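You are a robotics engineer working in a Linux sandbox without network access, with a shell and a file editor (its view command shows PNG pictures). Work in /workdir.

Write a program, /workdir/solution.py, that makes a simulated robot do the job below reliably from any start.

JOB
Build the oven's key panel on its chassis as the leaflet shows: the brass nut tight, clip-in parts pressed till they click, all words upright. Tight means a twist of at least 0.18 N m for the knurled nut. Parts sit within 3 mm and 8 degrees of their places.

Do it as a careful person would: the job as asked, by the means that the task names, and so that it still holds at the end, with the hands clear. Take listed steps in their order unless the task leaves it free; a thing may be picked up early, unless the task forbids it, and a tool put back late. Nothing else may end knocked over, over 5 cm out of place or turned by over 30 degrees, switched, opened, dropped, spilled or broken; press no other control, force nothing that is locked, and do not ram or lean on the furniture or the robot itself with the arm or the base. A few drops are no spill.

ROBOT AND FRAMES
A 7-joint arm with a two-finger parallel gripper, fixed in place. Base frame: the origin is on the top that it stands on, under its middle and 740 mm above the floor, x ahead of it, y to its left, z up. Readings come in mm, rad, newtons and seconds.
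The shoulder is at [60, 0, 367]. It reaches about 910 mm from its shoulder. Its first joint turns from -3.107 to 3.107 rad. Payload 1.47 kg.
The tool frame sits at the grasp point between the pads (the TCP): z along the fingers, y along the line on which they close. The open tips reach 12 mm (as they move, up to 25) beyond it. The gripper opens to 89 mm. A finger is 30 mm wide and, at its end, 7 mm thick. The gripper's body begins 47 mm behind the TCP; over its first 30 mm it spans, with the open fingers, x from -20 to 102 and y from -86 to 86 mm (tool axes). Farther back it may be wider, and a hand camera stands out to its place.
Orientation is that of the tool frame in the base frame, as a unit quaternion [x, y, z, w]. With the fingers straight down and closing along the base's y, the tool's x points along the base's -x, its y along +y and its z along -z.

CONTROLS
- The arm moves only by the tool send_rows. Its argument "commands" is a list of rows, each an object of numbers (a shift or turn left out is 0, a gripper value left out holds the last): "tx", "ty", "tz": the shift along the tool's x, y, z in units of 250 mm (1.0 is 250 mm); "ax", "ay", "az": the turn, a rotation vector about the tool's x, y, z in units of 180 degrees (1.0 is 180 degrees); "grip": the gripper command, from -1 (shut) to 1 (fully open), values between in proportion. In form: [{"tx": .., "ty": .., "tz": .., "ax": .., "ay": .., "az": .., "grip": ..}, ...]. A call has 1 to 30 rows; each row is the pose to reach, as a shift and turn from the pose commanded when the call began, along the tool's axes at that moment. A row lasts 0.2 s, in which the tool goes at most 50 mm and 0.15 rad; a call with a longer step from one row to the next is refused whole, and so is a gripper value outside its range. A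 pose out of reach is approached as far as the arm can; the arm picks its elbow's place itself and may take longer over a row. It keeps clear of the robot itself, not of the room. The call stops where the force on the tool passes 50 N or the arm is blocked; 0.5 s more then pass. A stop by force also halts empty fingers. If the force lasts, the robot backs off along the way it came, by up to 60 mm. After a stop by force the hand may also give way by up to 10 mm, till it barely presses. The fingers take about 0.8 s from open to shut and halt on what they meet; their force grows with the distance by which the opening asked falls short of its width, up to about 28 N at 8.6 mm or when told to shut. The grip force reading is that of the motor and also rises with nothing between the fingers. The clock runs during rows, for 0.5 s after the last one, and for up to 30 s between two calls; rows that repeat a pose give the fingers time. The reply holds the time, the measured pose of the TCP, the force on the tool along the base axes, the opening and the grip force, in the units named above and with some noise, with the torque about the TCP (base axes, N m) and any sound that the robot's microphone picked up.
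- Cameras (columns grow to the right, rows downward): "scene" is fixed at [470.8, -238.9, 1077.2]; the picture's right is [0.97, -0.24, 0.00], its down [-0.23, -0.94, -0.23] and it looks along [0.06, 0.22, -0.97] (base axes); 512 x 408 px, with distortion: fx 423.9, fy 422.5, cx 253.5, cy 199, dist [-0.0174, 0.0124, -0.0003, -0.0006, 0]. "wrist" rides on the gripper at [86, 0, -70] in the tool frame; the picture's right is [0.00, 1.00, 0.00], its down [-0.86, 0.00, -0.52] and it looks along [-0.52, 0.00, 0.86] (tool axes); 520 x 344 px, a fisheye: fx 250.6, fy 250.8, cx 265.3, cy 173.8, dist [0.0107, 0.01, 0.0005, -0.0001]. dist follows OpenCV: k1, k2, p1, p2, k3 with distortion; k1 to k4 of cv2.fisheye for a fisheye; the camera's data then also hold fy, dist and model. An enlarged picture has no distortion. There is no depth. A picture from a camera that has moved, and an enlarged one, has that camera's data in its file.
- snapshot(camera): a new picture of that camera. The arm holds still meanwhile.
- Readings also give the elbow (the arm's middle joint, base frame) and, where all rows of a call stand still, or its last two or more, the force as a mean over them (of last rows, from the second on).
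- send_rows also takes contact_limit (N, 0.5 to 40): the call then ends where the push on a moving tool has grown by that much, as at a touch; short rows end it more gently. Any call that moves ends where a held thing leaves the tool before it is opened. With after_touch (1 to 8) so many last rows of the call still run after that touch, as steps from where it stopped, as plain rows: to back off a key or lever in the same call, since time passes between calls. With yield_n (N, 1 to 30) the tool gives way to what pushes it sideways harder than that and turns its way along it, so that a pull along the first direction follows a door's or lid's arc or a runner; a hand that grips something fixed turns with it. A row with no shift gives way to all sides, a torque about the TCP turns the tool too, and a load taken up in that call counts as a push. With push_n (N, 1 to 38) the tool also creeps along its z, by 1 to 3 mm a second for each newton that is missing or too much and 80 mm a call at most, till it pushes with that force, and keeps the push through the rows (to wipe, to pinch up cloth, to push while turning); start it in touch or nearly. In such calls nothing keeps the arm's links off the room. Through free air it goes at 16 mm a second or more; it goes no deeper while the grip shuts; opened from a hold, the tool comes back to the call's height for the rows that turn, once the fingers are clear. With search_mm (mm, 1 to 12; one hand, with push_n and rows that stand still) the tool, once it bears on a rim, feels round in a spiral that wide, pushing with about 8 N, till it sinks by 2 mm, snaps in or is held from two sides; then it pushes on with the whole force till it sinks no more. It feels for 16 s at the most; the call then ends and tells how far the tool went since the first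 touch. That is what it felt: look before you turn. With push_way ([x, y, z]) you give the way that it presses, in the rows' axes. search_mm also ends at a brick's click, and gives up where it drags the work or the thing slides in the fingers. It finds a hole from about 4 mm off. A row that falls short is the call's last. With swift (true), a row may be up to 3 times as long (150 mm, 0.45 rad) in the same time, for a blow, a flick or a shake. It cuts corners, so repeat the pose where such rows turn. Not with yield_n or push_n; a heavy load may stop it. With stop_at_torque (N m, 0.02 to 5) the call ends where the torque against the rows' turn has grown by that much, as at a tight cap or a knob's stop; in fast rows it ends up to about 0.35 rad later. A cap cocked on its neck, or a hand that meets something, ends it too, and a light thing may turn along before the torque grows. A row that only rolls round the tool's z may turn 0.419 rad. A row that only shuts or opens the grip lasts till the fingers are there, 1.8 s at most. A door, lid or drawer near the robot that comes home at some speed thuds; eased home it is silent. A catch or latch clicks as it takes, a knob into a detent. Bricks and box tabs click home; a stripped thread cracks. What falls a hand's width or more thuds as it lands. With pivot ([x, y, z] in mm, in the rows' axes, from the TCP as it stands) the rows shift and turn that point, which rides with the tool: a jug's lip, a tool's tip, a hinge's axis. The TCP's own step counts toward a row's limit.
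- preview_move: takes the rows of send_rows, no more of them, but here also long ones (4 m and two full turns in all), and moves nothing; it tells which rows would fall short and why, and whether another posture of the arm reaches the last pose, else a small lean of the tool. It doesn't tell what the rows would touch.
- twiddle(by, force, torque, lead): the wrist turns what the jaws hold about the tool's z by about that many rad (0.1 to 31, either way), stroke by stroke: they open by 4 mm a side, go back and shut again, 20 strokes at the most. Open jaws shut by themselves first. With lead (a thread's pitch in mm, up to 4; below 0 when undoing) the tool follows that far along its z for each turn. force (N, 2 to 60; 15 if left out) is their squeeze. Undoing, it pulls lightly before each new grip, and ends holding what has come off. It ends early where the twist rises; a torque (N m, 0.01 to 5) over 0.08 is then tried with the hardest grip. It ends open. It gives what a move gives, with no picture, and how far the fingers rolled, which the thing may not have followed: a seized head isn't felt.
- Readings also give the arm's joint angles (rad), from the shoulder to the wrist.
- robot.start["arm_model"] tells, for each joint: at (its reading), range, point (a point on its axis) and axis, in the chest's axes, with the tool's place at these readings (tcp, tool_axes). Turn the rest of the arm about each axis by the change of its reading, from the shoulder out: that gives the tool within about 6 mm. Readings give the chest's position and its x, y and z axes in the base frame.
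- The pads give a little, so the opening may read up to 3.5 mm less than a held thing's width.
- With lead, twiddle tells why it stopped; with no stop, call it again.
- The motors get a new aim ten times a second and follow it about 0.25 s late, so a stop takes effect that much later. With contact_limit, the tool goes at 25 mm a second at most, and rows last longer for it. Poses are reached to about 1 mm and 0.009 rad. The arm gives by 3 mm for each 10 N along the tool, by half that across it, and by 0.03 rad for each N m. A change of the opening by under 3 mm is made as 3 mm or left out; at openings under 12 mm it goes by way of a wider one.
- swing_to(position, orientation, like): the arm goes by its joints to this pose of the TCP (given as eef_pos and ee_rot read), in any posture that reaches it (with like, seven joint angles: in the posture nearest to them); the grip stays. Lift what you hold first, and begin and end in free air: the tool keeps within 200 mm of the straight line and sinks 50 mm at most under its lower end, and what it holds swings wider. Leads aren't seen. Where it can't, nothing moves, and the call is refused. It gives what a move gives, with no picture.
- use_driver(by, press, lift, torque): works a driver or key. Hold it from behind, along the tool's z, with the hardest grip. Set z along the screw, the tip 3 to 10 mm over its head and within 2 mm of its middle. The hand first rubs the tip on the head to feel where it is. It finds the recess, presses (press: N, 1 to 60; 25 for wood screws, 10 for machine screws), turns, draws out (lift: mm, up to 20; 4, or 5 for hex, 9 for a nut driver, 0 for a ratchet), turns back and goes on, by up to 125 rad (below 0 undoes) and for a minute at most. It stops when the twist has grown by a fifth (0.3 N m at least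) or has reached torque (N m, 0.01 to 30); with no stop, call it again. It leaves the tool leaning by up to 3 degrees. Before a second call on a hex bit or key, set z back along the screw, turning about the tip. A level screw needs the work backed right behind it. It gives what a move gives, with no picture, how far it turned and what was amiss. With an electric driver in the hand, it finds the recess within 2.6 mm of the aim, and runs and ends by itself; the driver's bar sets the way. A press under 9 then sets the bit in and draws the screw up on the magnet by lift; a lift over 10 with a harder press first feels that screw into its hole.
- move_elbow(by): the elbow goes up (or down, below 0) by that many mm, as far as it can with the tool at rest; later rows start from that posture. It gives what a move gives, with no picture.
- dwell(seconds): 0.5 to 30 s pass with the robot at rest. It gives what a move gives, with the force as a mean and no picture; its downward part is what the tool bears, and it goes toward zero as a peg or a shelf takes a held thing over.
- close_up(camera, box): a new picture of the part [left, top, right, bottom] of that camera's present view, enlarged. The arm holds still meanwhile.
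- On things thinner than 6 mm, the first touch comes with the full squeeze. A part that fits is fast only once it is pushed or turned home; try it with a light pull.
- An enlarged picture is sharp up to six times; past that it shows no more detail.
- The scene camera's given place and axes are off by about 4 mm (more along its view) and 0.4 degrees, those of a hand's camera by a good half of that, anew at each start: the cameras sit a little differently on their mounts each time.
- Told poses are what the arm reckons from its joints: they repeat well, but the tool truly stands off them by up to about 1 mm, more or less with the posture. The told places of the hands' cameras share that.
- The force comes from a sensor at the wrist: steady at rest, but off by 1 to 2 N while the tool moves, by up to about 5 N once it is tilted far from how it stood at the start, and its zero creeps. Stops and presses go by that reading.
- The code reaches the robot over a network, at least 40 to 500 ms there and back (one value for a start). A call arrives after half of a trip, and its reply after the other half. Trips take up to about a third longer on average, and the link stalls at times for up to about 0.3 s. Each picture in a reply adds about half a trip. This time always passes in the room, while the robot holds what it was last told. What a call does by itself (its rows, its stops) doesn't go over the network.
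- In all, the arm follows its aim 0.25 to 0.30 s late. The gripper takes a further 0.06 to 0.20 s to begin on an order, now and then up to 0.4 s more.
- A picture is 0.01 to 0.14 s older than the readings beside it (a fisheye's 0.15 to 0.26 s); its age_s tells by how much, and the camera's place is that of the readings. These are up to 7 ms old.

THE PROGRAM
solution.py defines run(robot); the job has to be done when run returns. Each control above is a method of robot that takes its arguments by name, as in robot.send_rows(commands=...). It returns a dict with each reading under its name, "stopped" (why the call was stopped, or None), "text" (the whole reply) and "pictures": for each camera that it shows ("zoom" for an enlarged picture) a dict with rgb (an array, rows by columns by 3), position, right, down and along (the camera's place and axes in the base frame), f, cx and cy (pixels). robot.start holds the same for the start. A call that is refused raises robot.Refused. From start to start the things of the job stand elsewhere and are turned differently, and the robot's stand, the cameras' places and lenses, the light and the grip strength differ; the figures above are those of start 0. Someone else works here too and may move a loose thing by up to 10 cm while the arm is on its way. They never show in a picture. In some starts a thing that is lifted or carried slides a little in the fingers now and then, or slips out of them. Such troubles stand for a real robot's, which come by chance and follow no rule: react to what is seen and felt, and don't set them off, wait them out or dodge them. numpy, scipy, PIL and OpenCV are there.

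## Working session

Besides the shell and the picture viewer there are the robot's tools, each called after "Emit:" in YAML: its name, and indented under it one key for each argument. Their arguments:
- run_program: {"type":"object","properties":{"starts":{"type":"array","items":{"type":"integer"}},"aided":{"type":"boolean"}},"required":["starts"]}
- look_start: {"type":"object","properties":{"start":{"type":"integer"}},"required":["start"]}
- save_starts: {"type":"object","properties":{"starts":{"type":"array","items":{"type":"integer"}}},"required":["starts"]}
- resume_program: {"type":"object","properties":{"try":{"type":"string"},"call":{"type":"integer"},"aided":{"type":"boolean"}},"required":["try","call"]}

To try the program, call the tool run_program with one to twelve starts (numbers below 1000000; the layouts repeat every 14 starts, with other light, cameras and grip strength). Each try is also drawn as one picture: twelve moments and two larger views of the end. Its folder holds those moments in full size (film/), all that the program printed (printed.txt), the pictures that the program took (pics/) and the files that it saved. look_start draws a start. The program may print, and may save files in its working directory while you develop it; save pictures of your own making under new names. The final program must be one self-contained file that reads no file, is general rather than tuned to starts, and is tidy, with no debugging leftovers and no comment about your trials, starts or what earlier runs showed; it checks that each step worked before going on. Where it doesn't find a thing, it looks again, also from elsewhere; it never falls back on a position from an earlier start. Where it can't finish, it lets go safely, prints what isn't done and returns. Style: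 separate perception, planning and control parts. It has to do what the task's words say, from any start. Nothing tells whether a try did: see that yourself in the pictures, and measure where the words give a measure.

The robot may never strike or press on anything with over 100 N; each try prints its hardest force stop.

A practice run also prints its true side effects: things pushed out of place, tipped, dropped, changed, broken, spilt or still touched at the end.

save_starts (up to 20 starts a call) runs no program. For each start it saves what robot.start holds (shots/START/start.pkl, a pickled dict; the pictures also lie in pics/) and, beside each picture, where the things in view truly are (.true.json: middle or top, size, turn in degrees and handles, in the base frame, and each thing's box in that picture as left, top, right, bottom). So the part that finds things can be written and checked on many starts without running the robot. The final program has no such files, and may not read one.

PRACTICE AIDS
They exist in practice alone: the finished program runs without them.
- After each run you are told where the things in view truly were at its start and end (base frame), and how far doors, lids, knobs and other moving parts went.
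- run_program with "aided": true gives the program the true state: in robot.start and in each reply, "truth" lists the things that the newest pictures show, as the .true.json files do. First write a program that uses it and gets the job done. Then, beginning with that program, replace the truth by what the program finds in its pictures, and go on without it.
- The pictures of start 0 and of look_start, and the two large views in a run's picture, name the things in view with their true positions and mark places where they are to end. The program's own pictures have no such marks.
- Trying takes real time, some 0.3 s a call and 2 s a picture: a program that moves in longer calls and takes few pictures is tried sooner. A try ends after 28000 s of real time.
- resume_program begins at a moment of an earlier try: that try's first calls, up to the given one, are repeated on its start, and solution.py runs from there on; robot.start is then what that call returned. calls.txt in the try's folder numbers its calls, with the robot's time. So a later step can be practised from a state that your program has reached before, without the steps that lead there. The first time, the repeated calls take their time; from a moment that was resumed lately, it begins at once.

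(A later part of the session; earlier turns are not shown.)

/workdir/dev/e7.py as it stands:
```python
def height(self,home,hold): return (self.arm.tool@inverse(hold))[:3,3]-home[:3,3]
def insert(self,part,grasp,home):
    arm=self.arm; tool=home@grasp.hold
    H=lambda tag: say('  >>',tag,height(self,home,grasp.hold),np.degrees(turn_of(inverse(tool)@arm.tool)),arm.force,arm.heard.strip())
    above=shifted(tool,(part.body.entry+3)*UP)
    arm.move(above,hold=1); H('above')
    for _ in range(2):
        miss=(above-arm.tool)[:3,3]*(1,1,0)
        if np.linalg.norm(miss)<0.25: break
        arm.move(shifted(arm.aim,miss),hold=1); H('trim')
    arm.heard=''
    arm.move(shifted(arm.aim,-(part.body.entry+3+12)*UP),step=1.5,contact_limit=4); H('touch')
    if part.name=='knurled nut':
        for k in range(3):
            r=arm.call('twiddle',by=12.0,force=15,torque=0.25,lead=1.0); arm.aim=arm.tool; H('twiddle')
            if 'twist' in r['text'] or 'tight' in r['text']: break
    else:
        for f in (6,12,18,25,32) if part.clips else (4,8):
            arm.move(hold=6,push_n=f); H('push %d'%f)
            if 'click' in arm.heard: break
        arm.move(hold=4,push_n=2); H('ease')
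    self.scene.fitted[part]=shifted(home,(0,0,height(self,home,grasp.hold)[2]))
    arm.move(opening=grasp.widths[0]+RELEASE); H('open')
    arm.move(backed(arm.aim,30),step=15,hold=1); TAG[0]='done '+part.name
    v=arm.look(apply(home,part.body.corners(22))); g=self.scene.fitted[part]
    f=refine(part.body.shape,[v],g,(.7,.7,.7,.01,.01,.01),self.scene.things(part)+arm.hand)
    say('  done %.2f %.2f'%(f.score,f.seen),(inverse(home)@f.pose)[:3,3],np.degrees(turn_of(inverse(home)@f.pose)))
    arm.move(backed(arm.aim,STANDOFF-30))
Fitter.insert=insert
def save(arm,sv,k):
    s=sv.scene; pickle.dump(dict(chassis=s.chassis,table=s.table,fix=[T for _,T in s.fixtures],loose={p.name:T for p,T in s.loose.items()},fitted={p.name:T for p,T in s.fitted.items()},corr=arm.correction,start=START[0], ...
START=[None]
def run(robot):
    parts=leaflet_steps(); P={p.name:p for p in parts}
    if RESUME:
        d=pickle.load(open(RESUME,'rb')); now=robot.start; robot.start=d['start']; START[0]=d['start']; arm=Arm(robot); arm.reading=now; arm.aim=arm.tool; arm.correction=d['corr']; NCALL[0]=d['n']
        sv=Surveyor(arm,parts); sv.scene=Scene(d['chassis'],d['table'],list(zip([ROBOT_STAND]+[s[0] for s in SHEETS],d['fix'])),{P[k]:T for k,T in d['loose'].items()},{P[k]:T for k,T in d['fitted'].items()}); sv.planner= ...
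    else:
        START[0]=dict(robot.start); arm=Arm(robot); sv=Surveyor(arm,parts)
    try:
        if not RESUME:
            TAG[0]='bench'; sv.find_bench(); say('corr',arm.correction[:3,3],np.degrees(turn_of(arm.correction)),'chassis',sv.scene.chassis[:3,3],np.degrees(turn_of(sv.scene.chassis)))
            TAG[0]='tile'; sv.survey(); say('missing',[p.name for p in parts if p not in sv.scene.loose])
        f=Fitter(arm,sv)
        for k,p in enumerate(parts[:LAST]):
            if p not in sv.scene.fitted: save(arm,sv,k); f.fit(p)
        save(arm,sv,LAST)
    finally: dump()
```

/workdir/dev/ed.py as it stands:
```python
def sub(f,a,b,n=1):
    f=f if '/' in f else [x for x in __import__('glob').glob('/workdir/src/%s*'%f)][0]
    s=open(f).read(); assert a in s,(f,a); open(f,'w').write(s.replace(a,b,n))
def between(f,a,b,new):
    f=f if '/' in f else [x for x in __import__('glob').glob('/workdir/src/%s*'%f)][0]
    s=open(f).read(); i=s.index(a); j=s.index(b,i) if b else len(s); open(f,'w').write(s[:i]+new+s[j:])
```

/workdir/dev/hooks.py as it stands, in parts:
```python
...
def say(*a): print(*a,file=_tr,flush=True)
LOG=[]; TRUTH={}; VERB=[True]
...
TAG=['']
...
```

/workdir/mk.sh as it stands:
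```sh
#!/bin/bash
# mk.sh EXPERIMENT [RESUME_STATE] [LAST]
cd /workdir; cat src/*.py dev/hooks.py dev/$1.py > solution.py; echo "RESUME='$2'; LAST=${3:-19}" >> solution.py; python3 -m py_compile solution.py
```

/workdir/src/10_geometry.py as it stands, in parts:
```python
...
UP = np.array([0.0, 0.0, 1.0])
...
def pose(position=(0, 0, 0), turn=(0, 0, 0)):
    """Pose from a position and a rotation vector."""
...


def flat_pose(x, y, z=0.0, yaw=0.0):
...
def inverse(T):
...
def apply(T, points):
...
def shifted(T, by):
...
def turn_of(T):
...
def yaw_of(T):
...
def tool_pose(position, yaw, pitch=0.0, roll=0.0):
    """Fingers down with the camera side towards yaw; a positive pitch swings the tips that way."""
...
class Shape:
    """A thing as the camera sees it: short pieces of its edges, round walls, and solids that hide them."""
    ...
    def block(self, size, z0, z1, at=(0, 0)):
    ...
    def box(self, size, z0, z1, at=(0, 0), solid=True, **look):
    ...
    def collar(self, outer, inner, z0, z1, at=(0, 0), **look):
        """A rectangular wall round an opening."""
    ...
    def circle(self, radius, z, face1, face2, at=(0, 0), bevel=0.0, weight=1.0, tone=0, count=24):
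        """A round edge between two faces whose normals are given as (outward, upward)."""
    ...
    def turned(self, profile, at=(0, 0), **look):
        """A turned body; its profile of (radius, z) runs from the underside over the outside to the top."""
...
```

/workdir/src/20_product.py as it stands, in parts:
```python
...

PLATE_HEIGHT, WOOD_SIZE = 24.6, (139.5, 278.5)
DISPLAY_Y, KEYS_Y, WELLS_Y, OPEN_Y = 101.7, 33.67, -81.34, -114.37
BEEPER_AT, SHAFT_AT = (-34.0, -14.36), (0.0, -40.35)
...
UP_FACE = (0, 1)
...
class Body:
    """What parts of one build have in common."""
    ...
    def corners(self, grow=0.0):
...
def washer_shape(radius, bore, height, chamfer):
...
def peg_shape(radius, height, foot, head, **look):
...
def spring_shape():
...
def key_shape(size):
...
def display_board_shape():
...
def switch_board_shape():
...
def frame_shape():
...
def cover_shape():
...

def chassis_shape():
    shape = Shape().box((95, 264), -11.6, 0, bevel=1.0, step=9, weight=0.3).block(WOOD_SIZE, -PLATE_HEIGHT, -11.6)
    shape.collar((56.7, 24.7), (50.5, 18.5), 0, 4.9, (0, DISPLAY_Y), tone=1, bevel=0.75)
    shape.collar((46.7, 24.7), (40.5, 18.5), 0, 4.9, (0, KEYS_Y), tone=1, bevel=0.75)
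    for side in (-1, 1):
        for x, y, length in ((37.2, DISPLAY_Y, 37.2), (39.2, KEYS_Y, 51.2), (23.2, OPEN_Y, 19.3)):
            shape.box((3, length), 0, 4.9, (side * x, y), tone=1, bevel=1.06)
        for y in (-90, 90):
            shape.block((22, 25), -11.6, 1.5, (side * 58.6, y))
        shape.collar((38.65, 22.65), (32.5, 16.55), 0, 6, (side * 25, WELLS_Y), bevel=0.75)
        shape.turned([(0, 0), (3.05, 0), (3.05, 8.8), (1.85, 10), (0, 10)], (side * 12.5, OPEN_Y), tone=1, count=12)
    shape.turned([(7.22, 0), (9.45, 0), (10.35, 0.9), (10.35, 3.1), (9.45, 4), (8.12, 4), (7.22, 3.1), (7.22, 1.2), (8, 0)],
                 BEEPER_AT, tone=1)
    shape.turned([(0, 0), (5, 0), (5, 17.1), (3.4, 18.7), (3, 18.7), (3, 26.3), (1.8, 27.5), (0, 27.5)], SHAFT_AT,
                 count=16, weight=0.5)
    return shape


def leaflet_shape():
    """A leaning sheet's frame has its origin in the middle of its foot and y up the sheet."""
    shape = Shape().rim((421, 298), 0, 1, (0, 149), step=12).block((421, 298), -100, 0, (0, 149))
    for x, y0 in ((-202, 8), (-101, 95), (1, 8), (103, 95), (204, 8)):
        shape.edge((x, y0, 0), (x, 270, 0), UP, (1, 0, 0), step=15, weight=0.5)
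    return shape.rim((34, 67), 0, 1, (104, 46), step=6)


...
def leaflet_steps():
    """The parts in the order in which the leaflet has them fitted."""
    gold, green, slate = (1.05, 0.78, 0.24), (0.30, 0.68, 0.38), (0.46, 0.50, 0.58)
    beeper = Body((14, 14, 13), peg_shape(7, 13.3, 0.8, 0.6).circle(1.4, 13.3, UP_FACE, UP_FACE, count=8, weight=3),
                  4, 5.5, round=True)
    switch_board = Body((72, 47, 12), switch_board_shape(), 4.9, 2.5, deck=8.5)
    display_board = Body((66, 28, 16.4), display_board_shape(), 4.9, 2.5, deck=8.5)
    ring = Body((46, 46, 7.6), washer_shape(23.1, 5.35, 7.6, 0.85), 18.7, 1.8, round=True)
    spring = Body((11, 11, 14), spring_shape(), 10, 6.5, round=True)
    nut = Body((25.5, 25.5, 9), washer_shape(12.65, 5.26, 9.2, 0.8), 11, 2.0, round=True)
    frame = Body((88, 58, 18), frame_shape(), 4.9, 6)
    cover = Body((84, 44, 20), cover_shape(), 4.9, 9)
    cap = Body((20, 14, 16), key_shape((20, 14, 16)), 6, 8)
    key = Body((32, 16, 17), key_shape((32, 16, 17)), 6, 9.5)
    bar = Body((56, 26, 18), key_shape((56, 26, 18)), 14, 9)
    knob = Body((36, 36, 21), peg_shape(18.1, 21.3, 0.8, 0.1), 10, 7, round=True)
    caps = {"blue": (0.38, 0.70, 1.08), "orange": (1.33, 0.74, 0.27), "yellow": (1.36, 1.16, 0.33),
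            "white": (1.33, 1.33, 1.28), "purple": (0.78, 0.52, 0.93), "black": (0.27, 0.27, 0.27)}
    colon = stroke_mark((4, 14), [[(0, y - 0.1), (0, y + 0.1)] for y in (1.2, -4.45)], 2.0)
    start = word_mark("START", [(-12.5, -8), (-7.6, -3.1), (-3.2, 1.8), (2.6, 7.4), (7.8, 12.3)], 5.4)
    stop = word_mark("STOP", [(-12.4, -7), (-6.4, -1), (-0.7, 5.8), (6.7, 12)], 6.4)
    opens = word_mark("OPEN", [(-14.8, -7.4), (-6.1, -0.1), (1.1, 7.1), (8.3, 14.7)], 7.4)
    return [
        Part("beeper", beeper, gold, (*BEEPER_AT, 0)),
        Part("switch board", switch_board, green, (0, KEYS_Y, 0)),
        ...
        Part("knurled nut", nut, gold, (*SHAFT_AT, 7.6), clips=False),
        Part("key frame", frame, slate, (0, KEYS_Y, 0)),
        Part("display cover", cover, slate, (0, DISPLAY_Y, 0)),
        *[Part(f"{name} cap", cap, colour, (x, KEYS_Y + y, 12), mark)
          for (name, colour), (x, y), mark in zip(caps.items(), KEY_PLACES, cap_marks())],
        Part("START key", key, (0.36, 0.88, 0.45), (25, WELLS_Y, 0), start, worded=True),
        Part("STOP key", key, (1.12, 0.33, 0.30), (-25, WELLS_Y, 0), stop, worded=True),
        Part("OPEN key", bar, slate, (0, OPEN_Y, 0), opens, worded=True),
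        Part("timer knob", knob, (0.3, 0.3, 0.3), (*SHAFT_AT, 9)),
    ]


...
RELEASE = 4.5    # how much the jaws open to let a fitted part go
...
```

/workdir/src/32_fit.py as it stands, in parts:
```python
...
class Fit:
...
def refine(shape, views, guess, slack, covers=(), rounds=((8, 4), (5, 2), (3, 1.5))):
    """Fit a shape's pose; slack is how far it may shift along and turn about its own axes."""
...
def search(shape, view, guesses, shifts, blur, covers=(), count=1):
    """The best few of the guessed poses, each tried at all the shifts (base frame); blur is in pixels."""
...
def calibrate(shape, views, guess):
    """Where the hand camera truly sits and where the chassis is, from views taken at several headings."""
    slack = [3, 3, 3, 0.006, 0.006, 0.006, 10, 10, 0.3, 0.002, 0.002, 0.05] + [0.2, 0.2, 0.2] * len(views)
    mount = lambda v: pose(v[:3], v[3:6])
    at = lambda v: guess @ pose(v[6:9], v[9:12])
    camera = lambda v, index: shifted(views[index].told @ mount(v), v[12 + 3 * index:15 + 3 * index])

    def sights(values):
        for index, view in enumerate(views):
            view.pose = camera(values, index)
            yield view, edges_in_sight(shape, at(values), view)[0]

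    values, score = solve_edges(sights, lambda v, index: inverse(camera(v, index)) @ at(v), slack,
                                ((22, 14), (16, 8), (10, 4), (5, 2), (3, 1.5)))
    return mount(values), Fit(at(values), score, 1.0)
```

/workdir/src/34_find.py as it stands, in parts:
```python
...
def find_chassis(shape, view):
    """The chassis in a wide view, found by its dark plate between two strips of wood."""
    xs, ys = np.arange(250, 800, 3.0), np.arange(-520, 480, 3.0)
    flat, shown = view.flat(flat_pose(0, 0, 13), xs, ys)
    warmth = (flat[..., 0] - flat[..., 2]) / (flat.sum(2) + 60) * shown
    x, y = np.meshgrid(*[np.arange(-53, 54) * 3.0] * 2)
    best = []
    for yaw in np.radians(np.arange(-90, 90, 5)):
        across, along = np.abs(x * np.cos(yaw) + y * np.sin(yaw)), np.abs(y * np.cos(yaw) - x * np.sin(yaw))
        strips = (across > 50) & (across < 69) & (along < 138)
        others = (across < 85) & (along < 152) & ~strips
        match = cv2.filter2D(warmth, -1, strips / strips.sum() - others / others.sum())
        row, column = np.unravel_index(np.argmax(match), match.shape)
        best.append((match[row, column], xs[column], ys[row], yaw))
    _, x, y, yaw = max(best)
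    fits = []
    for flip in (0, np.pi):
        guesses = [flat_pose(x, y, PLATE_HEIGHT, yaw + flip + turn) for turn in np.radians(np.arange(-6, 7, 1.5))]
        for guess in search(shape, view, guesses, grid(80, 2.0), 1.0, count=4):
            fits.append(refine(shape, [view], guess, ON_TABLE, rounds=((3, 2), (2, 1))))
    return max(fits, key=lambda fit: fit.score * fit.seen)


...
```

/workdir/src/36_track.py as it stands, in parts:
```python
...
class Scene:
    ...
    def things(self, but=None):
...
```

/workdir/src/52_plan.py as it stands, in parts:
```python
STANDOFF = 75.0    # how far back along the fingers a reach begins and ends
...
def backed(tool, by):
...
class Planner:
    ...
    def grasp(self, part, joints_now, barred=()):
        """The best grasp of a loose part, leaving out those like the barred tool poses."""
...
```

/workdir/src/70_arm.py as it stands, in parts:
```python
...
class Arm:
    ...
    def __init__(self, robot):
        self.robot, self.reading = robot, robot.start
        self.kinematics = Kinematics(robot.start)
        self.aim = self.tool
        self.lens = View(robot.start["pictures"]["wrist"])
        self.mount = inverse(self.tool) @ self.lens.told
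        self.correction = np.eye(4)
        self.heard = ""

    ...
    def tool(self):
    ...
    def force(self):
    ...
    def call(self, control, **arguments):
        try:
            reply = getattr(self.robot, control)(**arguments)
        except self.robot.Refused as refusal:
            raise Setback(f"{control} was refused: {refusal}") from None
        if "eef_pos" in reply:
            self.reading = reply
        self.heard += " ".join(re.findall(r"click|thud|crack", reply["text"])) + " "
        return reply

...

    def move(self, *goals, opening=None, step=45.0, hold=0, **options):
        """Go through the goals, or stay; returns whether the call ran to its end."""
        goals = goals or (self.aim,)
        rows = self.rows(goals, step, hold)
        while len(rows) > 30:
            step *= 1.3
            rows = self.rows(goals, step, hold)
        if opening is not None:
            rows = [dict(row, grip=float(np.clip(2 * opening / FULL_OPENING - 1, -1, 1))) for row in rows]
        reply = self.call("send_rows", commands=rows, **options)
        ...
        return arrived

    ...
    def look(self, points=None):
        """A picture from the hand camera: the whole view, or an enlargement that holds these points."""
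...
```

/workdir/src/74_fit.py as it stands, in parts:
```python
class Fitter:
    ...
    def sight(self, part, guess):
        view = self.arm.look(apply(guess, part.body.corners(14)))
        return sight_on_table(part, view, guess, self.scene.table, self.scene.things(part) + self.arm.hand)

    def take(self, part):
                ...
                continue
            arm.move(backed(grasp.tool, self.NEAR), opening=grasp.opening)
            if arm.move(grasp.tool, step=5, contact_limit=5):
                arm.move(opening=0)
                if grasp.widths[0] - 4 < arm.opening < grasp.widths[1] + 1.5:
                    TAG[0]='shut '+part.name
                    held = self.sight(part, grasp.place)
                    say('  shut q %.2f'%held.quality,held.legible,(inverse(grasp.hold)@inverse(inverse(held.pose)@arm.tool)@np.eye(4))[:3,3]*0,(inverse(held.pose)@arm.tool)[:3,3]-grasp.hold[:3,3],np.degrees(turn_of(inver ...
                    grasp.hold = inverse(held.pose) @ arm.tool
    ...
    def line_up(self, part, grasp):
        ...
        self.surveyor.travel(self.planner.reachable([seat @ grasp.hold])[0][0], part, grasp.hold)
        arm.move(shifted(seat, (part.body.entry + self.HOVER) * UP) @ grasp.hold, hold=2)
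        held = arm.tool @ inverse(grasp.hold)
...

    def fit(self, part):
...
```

```bash
cd /workdir && python3 - <<'E'
exec(open('/workdir/dev/ed.py').read())
sub('20','PLATE_HEIGHT, WOOD_SIZE = 24.6,','PLATE_HEIGHT, WOOD_SIZE = 24.0,')
between('20','def chassis_shape','def leaflet_shape','''def chassis_shape():
    shape = Shape().box((95, 264), -11, 0.4, bevel=1.0, step=9, weight=0.3).block(WOOD_SIZE, -PLATE_HEIGHT, -11)
    shape.collar((56.7, 24.7), (50.5, 18.5), 0.6, 5.8, (0, DISPLAY_Y), tone=1, bevel=0.75)
    shape.collar((46.7, 24.7), (40.5, 18.5), 0.6, 5.8, (0, KEYS_Y), tone=1, bevel=0.75)
    for side in (-1, 1):
        for x, y, length in ((37.2, DISPLAY_Y, 37.2), (39.2, KEYS_Y, 51.2), (23.2, OPEN_Y, 19.3)):
            shape.box((3, length), 0.6, 5.8, (side * x, y), tone=1, bevel=1.06)
        for y in (-90, 90):
            shape.block((22, 25), -11, 2, (side * 58.6, y))
        shape.collar((38.65, 22.65), (32.5, 16.55), 0.6, 6.9, (side * 25, WELLS_Y), bevel=0.75)
        shape.turned([(0, 0.4), (3.05, 0.4), (3.05, 9.7), (1.85, 10.9), (0, 10.9)], (side * 12.5, OPEN_Y), tone=1, count=12)
    shape.turned([(7.22, 0.6), (9.45, 0.6), (10.35, 1.5), (10.35, 4), (9.45, 4.9), (8.12, 4.9), (7.22, 4), (7.22, 1.8), (8, 0.6)],
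                 BEEPER_AT, tone=1)
    shape.turned([(0, 0.4), (5, 0.4), (5, 18), (3.4, 19.6), (3, 19.6), (3, 27.2), (1.8, 28.4), (0, 28.4)], SHAFT_AT,
                 count=16, weight=0.5)
    return shape


''')
between('20','    beeper = Body','    caps = ','''    beeper = Body((14, 14, 13), peg_shape(7, 13.3, 0.8, 0.6).circle(1.4, 13.3, UP_FACE, UP_FACE, count=8, weight=3),
                  5, 6.5, round=True)
    switch_board = Body((72, 47, 12), switch_board_shape(), 6, 2.5, deck=8.5)
    display_board = Body((66, 28, 16.4), display_board_shape(), 6, 2.5, deck=8.5)
    ring = Body((46, 46, 7.6), washer_shape(23.1, 5.35, 7.6, 0.85), 23, 1.8, round=True)
    spring = Body((11, 11, 14), spring_shape(), 11, 7, round=True)
    nut = Body((25.5, 25.5, 9), washer_shape(12.65, 5.26, 9.2, 0.8), 16, 2.0, round=True)
    frame = Body((88, 58, 18), frame_shape(), 12, 6)
    cover = Body((84, 44, 20), cover_shape(), 14, 9)
    cap = Body((20, 14, 16), key_shape((20, 14, 16)), 6, 10)
    key = Body((32, 16, 17), key_shape((32, 16, 17)), 7, 9.5)
    bar = Body((56, 26, 18), key_shape((56, 26, 18)), 14, 9)
    knob = Body((36, 36, 21), peg_shape(18.1, 21.3, 0.8, 0.1), 11, 7, round=True)
''')
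sub('20','(*SHAFT_AT, 9)','(*SHAFT_AT, 18)')
sub('32','10, 10, 0.3, 0.002','10, 10, 0.02, 0.002')
sub('34','''    return max(fits, key=lambda fit: fit.score * fit.seen)''','''    best = max(fits, key=lambda fit: fit.score * fit.seen)
    return Fit(flat_pose(*best.pose[:2, 3], PLATE_HEIGHT, yaw_of(best.pose)), best.score, best.seen)''')
sub('70','''self.heard += " ".join(re.findall(r"click|thud|crack", reply["text"])) + " "''','''self.heard += re.findall(r"snap|click|pop|thud|crack", " ".join(re.findall(r"heard: (.*)", reply["text"])))''')
sub('70','self.heard = ""','self.heard = []')
sub('70','''    def move(self, *goals, opening=None, step=45.0, hold=0, **options):
        """Go through the goals, or stay; returns whether the call ran to its end."""''','''    def move(self, *goals, opening=None, step=45.0, hold=0, **options):
        """Go through the goals, or stay, while the jaws go to an opening; returns whether the call ran to its end."""''')
between('74',"            arm.move(backed(grasp.tool, self.NEAR), opening=grasp.opening)\n","                arm.move(opening=0)","""            if arm.move(backed(grasp.tool, self.NEAR - 2), grasp.tool, opening=grasp.opening, step=5, contact_limit=5):
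""")
sub('74',"(inverse(grasp.hold)@inverse(inverse(held.pose)@arm.tool)@np.eye(4))[:3,3]*0,","")
sub('74',"""                    TAG[0]='shut '+part.name
                    held = self.sight(part, grasp.place)
""","""                    TAG[0]='shut '+part.name
                    held = self.sight(part, grasp.place)
""")
sub('74',"""        view = self.arm.look(apply(guess, part.body.corners(14)))
""","""        view = self.arm.look(apply(guess, part.body.corners(14)))
        LOG[-1].update(guess=guess,things=[(p.name,T) for p,T in self.scene.loose.items()],chassis=self.scene.chassis)
""")
E
python3 - <<'E'
s=open('/workdir/dev/e7.py').read()
a=s.index('def insert'); b=s.index('Fitter.insert')
s=s[:a]+'''def insert(self,part,grasp,home):
    arm=self.arm; tool=home@grasp.hold
    H=lambda tag: say('  >>',tag,height(self,home,grasp.hold),np.degrees(turn_of(inverse(tool)@arm.tool)),arm.force,arm.heard)
    arm.heard=[]
    arm.move(shifted(tool,(part.body.entry+5)*UP),shifted(tool,-6*UP),step=2,contact_limit=4); H('touch')
    if part.name=='knurled nut':
        arm.move(hold=4,push_n=4); H('push')
        for k in range(3):
            r=arm.call('twiddle',by=31.0,force=15,torque=0.25,lead=1.0); arm.aim=arm.tool; H('twiddle'); say(r['text'].split('\\n')[-4:],{k:v for k,v in r.items() if k not in _SKIP and k!='text'})
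            if r['stopped'] or float(re.search(r'rolled: ([-.0-9]+)',r['text'])[1])<30: break
            arm.move(tool_pose((*arm.tool[:2,3],tool[2,3]+0.5),yaw_of(arm.tool)))
    else:
        for f in (12,20,28,36) if part.clips else (8,):
            arm.move(hold=6,push_n=f); H('push %d'%f)
            if arm.heard: break
        self.scene.fitted[part]=shifted(home,(0,0,height(self,home,grasp.hold)[2]))
        arm.move(shifted(arm.aim,0.33*arm.force[2]*UP),hold=1); H('ease')
        arm.move(opening=grasp.widths[0]+RELEASE); H('open')
    self.scene.fitted.setdefault(part,home)
    arm.move(backed(arm.aim,45),step=20,hold=1); TAG[0]='done '+part.name
    v=arm.look(apply(home,part.body.corners(22))); g=self.scene.fitted[part]; LOG[-1].update(home=home,guess=g,chassis=self.scene.chassis,fitted={p.name:T for p,T in self.scene.fitted.items()})
    f=refine(part.body.shape,[v],g,(.7,.7,.7,.01,.01,.01),self.scene.things(part)+arm.hand)
    say('  done %.2f %.2f'%(f.score,f.seen),(inverse(home)@f.pose)[:3,3],np.degrees(turn_of(inverse(home)@f.pose)),arm.heard)
    arm.move(backed(arm.aim,STANDOFF-45))
'''+s[b:]
s=s.replace("save(arm,sv,k); f.fit(p)","""
                save(arm,sv,k)
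                try: f.fit(p)
                except Setback as e:
                    say('SETBACK',p.name,e); print('SETBACK',p.name,e)
                    if arm.reading['grasp_force']>15 and arm.opening>3: break""").replace("fitted: \n","fitted:\n")
open('/workdir/dev/e7.py','w').write(s)
E
sed -i "s/(part.body.entry + self.HOVER) \* UP) @ grasp.hold, hold=2)/(part.body.entry + self.HOVER) * UP) @ grasp.hold, hold=1)/" src/74_fit.py
./mk.sh e7 "" 19
```

```text
(no output)
```

Emit:
run_program:
  starts: [15,16,18,20,26,27]
  aided: true

```text
start 15: the program ran to its end; ended at 439 s after 233 calls; force stops 0; side effects: kp frame is still touched; picture: runs/014_start15/film.png
truly, at the start (base frame, mm): scale ring middle [690.0, 50.0, 4.0], turned -49.0 degrees; coil spring middle [497.0, -34.0, 7.0], turned 55.0 degrees; display board middle [350.0, 145.0, 8.0], turned -58.0 degrees; display cover middle [148.0, 371.0, 10.0], turned 85.0 degrees; switch board middle [185.0, 196.0, 6.0], turned -120.0 degrees; key frame middle [261.0, 29.0, 9.0], turned -175.0 degrees; thaw key cap middle [630.0, 275.0, 8.0], turned 90.0 degrees; power key cap middle [412.0, -74.0, 8.0], turned -112.0 degrees; timer key cap middle [599.0, 107.0, 8.0], turned -108.0 degrees; minus key cap middle [688.0, -18.0, 8.0], turned 156.0 degrees; plate key cap middle [539.0, 98.0, 8.0], turned -33.0 degrees; plus key cap middle [740.0, 288.0, 8.0], turned -169.0 degrees; round beeper middle [248.0, 175.0, 7.0], turned -82.0 degrees; knurled nut middle [788.0, 257.0, 5.0], turned 88.0 degrees; timer knob middle [783.0, 73.0, 11.0], turned 60.0 degrees; stop key cap middle [627.0, 60.0, 9.0], turned 124.0 degrees
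truly, at the end (base frame, mm): scale ring middle [450.0, 73.0, 28.0], turned -49.0 degrees; coil spring middle [438.0, -2.0, 31.0], turned 117.0 degrees; display board middle [450.0, 215.0, 32.0], turned 0.0 degrees; display cover middle [148.0, 371.0, 10.0], turned 85.0 degrees; switch board middle [450.0, 147.0, 30.0], turned -180.0 degrees; key frame middle [188.0, 38.0, 85.0], turned -176.0 degrees; thaw key cap middle [630.0, 275.0, 8.0], turned 90.0 degrees; power key cap middle [412.0, -74.0, 8.0], turned -112.0 degrees; timer key cap middle [599.0, 107.0, 8.0], turned -108.0 degrees; minus key cap middle [688.0, -18.0, 8.0], turned 156.0 degrees; plate key cap middle [539.0, 98.0, 8.0], turned -33.0 degrees; plus key cap middle [740.0, 288.0, 8.0], turned -169.0 degrees; round beeper middle [416.0, 99.0, 31.0], turned -143.0 degrees; knurled nut middle [450.0, 73.0, 39.0], turned 65.0 degrees; timer knob middle [783.0, 73.0, 11.0], turned 60.0 degrees; stop key cap middle [627.0, 60.0, 9.0], turned 124.0 degrees
SETBACK key frame swing_to was refused: it found no way there; nothing moved

start 16: the program ran to its end; ended at 159 s after 86 calls; force stops 0; side effects: kp board is still touched; picture: runs/014_start16/film.png
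truly, at the start (base frame, mm): scale ring middle [778.0, 80.0, 4.0], turned -127.0 degrees; coil spring middle [592.0, -25.0, 7.0], turned 79.0 degrees; coil spring middle [265.0, -105.0, 7.0], turned -132.0 degrees; display board middle [482.0, 227.0, 8.0], turned 178.0 degrees; display cover middle [286.0, 65.0, 10.0], turned 6.0 degrees; switch board middle [240.0, 167.0, 6.0], turned 166.0 degrees; key frame middle [192.0, -24.0, 9.0], turned 30.0 degrees; thaw key cap middle [611.0, 153.0, 8.0], turned -15.0 degrees; power key cap middle [351.0, 142.0, 8.0], turned -144.0 degrees; timer key cap middle [637.0, -87.0, 8.0], turned 142.0 degrees; minus key cap middle [621.0, 23.0, 8.0], turned 112.0 degrees; plate key cap middle [760.0, 190.0, 8.0], turned 144.0 degrees; plus key cap middle [583.0, 71.0, 8.0], turned 140.0 degrees; round beeper middle [423.0, 17.0, 7.0], turned -10.0 degrees; knurled nut middle [772.0, -70.0, 5.0], turned 146.0 degrees; timer knob middle [678.0, 232.0, 11.0], turned 163.0 degrees
truly, at the end (base frame, mm): scale ring middle [778.0, 80.0, 4.0], turned -127.0 degrees; coil spring middle [592.0, -25.0, 7.0], turned 79.0 degrees; coil spring middle [265.0, -105.0, 7.0], turned -132.0 degrees; display board middle [482.0, 227.0, 8.0], turned 178.0 degrees; display cover middle [286.0, 65.0, 10.0], turned 6.0 degrees; switch board middle [194.0, 96.0, 84.0], turned 166.0 degrees; key frame middle [192.0, -24.0, 9.0], turned 30.0 degrees; thaw key cap middle [611.0, 153.0, 8.0], turned -15.0 degrees; power key cap middle [351.0, 142.0, 8.0], turned -144.0 degrees; timer key cap middle [637.0, -87.0, 8.0], turned 142.0 degrees; minus key cap middle [621.0, 23.0, 8.0], turned 112.0 degrees; plate key cap middle [760.0, 190.0, 8.0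], turned 144.0 degrees; plus key cap middle [583.0, 71.0, 8.0], turned 140.0 degrees; round beeper middle [466.0, 49.0, 31.0], turned -11.0 degrees; knurled nut middle [772.0, -70.0, 5.0], turned 146.0 degrees; timer knob middle [678.0, 232.0, 11.0], turned 163.0 degrees
SETBACK switch board swing_to was refused: it found no way there; nothing moved

start 18: the program ran to its end; ended at 125 s after 86 calls; force stops 0; side effects: kp board is still touched; picture: runs/014_start18/film.png
truly, at the start (base frame, mm): scale ring middle [305.0, -63.0, 4.0], turned -76.0 degrees; coil spring middle [408.0, 120.0, 7.0], turned 35.0 degrees; coil spring middle [277.0, -158.0, 7.0], turned -96.0 degrees; display board middle [323.0, 122.0, 8.0], turned -83.0 degrees; display cover middle [375.0, 16.0, 10.0], turned 179.0 degrees; switch board middle [177.0, 184.0, 6.0], turned -130.0 degrees; key frame middle [220.0, 39.0, 9.0], turned 97.0 degrees; thaw key cap middle [771.0, 2.0, 8.0], turned 77.0 degrees; power key cap middle [772.0, 57.0, 8.0], turned -110.0 degrees; timer key cap middle [847.0, 3.0, 8.0], turned -72.0 degrees; minus key cap middle [741.0, 163.0, 8.0], turned -131.0 degrees; plate key cap middle [800.0, -138.0, 8.0], turned -73.0 degrees; plus key cap middle [673.0, -152.0, 8.0], turned -141.0 degrees; round beeper middle [599.0, -62.0, 7.0], turned -109.0 degrees; knurled nut middle [583.0, 196.0, 5.0], turned -146.0 degrees; timer knob middle [680.0, -38.0, 11.0], turned 68.0 degrees
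truly, at the end (base frame, mm): scale ring middle [305.0, -63.0, 4.0], turned -76.0 degrees; coil spring middle [408.0, 120.0, 7.0], turned 35.0 degrees; coil spring middle [277.0, -158.0, 7.0], turned -96.0 degrees; display board middle [323.0, 122.0, 8.0], turned -83.0 degrees; display cover middle [375.0, 16.0, 10.0], turned 179.0 degrees; switch board middle [241.0, 143.0, 87.0], turned -61.0 degrees; key frame middle [220.0, 39.0, 9.0], turned 97.0 degrees; thaw key cap middle [771.0, 2.0, 8.0], turned 77.0 degrees; power key cap middle [772.0, 57.0, 8.0], turned -110.0 degrees; timer key cap middle [847.0, 3.0, 8.0], turned -72.0 degrees; minus key cap middle [741.0, 163.0, 8.0], turned -131.0 degrees; plate key cap middle [800.0, -138.0, 8.0], turned -73.0 degrees; plus key cap middle [673.0, -152.0, 8.0], turned -141.0 degrees; round beeper middle [466.0, -1.0, 31.0], turned -124.0 degrees; knurled nut middle [583.0, 196.0, 5.0], turned -146.0 degrees; timer knob middle [680.0, -38.0, 11.0], turned 68.0 degrees
SETBACK switch board swing_to was refused: it found no way there; nothing moved

start 20: the program ran to its end; ended at 205 s after 137 calls; force stops 0; side effects: kp spring1 is still touched; picture: runs/014_start20/film.png
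truly, at the start (base frame, mm): scale ring middle [598.0, -28.0, 4.0], turned 61.0 degrees; coil spring middle [324.0, 43.0, 7.0], turned 176.0 degrees; coil spring middle [173.0, 48.0, 7.0], turned -152.0 degrees; display board middle [457.0, 285.0, 8.0], turned 177.0 degrees; display cover middle [189.0, 179.0, 10.0], turned -135.0 degrees; switch board middle [301.0, 190.0, 6.0], turned 156.0 degrees; key frame middle [312.0, -29.0, 9.0], turned -148.0 degrees; thaw key cap middle [688.0, 110.0, 8.0], turned -44.0 degrees; power key cap middle [804.0, 299.0, 8.0], turned -93.0 degrees; timer key cap middle [599.0, 197.0, 8.0], turned -18.0 degrees; minus key cap middle [707.0, 56.0, 8.0], turned -112.0 degrees; plate key cap middle [804.0, 206.0, 8.0], turned -155.0 degrees; plus key cap middle [760.0, 97.0, 8.0], turned -129.0 degrees; round beeper middle [403.0, -80.0, 7.0], turned -180.0 degrees; knurled nut middle [559.0, 271.0, 5.0], turned 4.0 degrees; timer knob middle [708.0, 200.0, 11.0], turned -31.0 degrees
truly, at the end (base frame, mm): scale ring middle [500.0, 73.0, 28.0], turned 16.0 degrees; coil spring middle [488.0, -1.0, 31.0], turned -78.0 degrees; coil spring middle [187.0, 48.0, 85.0], turned -154.0 degrees; display board middle [500.0, 215.0, 32.0], turned 0.0 degrees; display cover middle [189.0, 179.0, 10.0], turned -135.0 degrees; switch board middle [500.0, 147.0, 30.0], turned -180.0 degrees; key frame middle [312.0, -29.0, 9.0], turned -148.0 degrees; thaw key cap middle [688.0, 110.0, 8.0], turned -44.0 degrees; power key cap middle [804.0, 299.0, 8.0], turned -93.0 degrees; timer key cap middle [599.0, 197.0, 8.0], turned -18.0 degrees; minus key cap middle [707.0, 56.0, 8.0], turned -112.0 degrees; plate key cap middle [804.0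, 206.0, 8.0], turned -155.0 degrees; plus key cap middle [760.0, 97.0, 8.0], turned -129.0 degrees; round beeper middle [466.0, 99.0, 31.0], turned -90.0 degrees; knurled nut middle [559.0, 271.0, 5.0], turned 4.0 degrees; timer knob middle [708.0, 200.0, 11.0], turned -31.0 degrees
SETBACK right spring swing_to was refused: it found no way there; nothing moved

start 26: the program ran to its end; ended at 758 s after 464 calls; force stops 0; side effects: none; picture: runs/014_start26/film.png
truly, at the start (base frame, mm): scale ring middle [867.0, 112.0, 4.0], turned -121.0 degrees; coil spring middle [259.0, 270.0, 7.0], turned 33.0 degrees; coil spring middle [515.0, -55.0, 7.0], turned -174.0 degrees; display board middle [247.0, 66.0, 8.0], turned -57.0 degrees; display cover middle [354.0, 256.0, 10.0], turned -38.0 degrees; switch board middle [353.0, 66.0, 6.0], turned 177.0 degrees; key frame middle [211.0, -45.0, 9.0], turned -77.0 degrees; thaw key cap middle [639.0, 165.0, 8.0], turned 132.0 degrees; power key cap middle [599.0, 33.0, 8.0], turned 15.0 degrees; timer key cap middle [607.0, -73.0, 8.0], turned -173.0 degrees; minus key cap middle [656.0, 293.0, 8.0], turned 173.0 degrees; plate key cap middle [750.0, 290.0, 8.0], turned -132.0 degrees; plus key cap middle [687.0, -46.0, 8.0], turned 52.0 degrees; round beeper middle [151.0, 29.0, 7.0], turned -157.0 degrees; knurled nut middle [689.0, 33.0, 5.0], turned 12.0 degrees; timer knob middle [716.0, 147.0, 11.0], turned -171.0 degrees
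truly, at the end (base frame, mm): scale ring middle [500.0, 73.0, 28.0], turned 178.0 degrees; display cover middle [500.0, 215.0, 34.0], turned 0.0 degrees; key frame middle [500.0, 147.0, 33.0], turned 0.0 degrees; thaw key cap middle [474.0, 161.0, 44.0], turned 180.0 degrees; power key cap middle [500.0, 161.0, 44.0], turned 0.0 degrees; timer key cap middle [526.0, 162.0, 44.0], turned -180.0 degrees; minus key cap middle [474.0, 132.0, 44.0], turned 180.0 degrees; plate key cap middle [500.0, 132.0, 44.0], turned -180.0 degrees; plus key cap middle [526.0, 133.0, 44.0], turned 0.0 degrees; round beeper middle [466.0, 99.0, 31.0], turned -67.0 degrees; timer knob middle [504.0, 73.0, 49.0], turned 103.0 degrees; stop key cap middle [475.0, 32.0, 33.0], turned 0.0 degrees; start key cap middle [525.0, 32.0, 33.0], turned 0.0 degrees; open button middle [500.0, -1.0, 33.0], turned 0.0 degrees; leaflet middle [507.0, 453.0, 133.0], turned -4.0 degrees

start 27: the program ran to its end; ended at 190 s after 138 calls; force stops 0; side effects: kp spring0 is still touched; picture: runs/014_start27/film.png
truly, at the start (base frame, mm): scale ring middle [701.0, -116.0, 4.0], turned 91.0 degrees; coil spring middle [181.0, 13.0, 7.0], turned -69.0 degrees; coil spring middle [432.0, 59.0, 7.0], turned 102.0 degrees; display board middle [392.0, 186.0, 8.0], turned 48.0 degrees; display cover middle [250.0, 232.0, 10.0], turned 34.0 degrees; switch board middle [516.0, -122.0, 6.0], turned -152.0 degrees; key frame middle [325.0, 95.0, 9.0], turned -10.0 degrees; thaw key cap middle [657.0, 133.0, 8.0], turned -175.0 degrees; power key cap middle [742.0, 180.0, 8.0], turned 87.0 degrees; timer key cap middle [726.0, 9.0, 8.0], turned -152.0 degrees; minus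 key cap middle [878.0, 32.0, 8.0], turned -31.0 degrees; plate key cap middle [811.0, 33.0, 8.0], turned -106.0 degrees; plus key cap middle [738.0, -31.0, 8.0], turned -15.0 degrees; round beeper middle [647.0, 50.0, 7.0], turned 60.0 degrees; knurled nut middle [843.0, 179.0, 5.0], turned -66.0 degrees; timer knob middle [660.0, -23.0, 11.0], turned -78.0 degrees
truly, at the end (base frame, mm): scale ring middle [550.0, 23.0, 28.0], turned 76.0 degrees; coil spring middle [194.0, 13.0, 86.0], turned -68.0 degrees; coil spring middle [545.0, -59.0, 29.0], turned -114.0 degrees; display board middle [550.0, 165.0, 32.0], turned 0.0 degrees; display cover middle [250.0, 232.0, 10.0], turned 34.0 degrees; switch board middle [550.0, 97.0, 30.0], turned 180.0 degrees; key frame middle [325.0, 95.0, 9.0], turned -10.0 degrees; thaw key cap middle [657.0, 133.0, 8.0], turned -175.0 degrees; power key cap middle [742.0, 180.0, 8.0], turned 87.0 degrees; timer key cap middle [726.0, 9.0, 8.0], turned -152.0 degrees; minus key cap middle [878.0, 32.0, 8.0], turned -31.0 degrees; plate key cap middle [811.0, 33.0, 8.0], turned -106.0 degrees; plus key cap middle [738.0, -31.0, 8.0], turned -15.0 degrees; round beeper middle [516.0, 49.0, 31.0], turned 59.0 degrees; knurled nut middle [843.0, 179.0, 5.0], turned -66.0 degrees; timer knob middle [660.0, -23.0, 11.0], turned -78.0 degrees
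SETBACK right spring swing_to was refused: it found no way there; nothing moved
```

```bash
cd /workdir; ls; ls src dev runs; wc -l src/*.py dev/*.py
```

```text
__pycache__
dev
lm.py
mk.sh
mont.py
pics
runs
shots
solution.py
src
start0
v
dev:
base.py
ch.pkl
e1.py
e2.py
e3.py
e4.py
e5.py
e6.py
e7.py
ed.py
faces.pkl
hooks.py
lib.py
m_ch.py
m_p.py
rect.py
scenes.pkl
t1.py
t10.py
t11.py
t12.py
t13.py
t14.py
t15.py
t2.py
t3.py
t4.py
t5.py
t6.py
t7.py
t8.py
t9.py

runs:
002_start1
003_start0
004_start0
005_start4
006_start4
007_start9
008_start13
009_start4
010_start3
011_start14
011_start15
011_start16
011_start18
011_start19
011_start20
011_start21
011_start22
011_start23
011_start25
011_start26
011_start27
012_start14
013_start14
014_start15
014_start16
014_start18
014_start20
014_start26
014_start27

src:
00_head.py
10_geometry.py
20_product.py
30_view.py
32_fit.py
34_find.py
36_track.py
50_kinematics.py
52_plan.py
70_arm.py
72_survey.py
74_fit.py
    16 src/00_head.py
   225 src/10_geometry.py
   249 src/20_product.py
    96 src/30_view.py
   103 src/32_fit.py
   172 src/34_find.py
    41 src/36_track.py
    66 src/50_kinematics.py
   208 src/52_plan.py
   106 src/70_arm.py
    87 src/72_survey.py
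   107 src/74_fit.py
    63 dev/base.py
    22 dev/e1.py
    19 dev/e2.py
    26 dev/e3.py
    16 dev/e4.py
    22 dev/e5.py
    28 dev/e6.py
    50 dev/e7.py
     6 dev/ed.py
    35 dev/hooks.py
    48 dev/lib.py
    40 dev/m_ch.py
    56 dev/m_p.py
    18 dev/rect.py
    17 dev/t1.py
     9 dev/t10.py
     7 dev/t11.py
     9 dev/t12.py
    12 dev/t13.py
     6 dev/t14.py
     4 dev/t15.py
    19 dev/t2.py
    24 dev/t3.py
    14 dev/t4.py
    28 dev/t5.py
    34 dev/t6.py
    29 dev/t7.py
    28 dev/t8.py
    25 dev/t9.py
  2190 total
```

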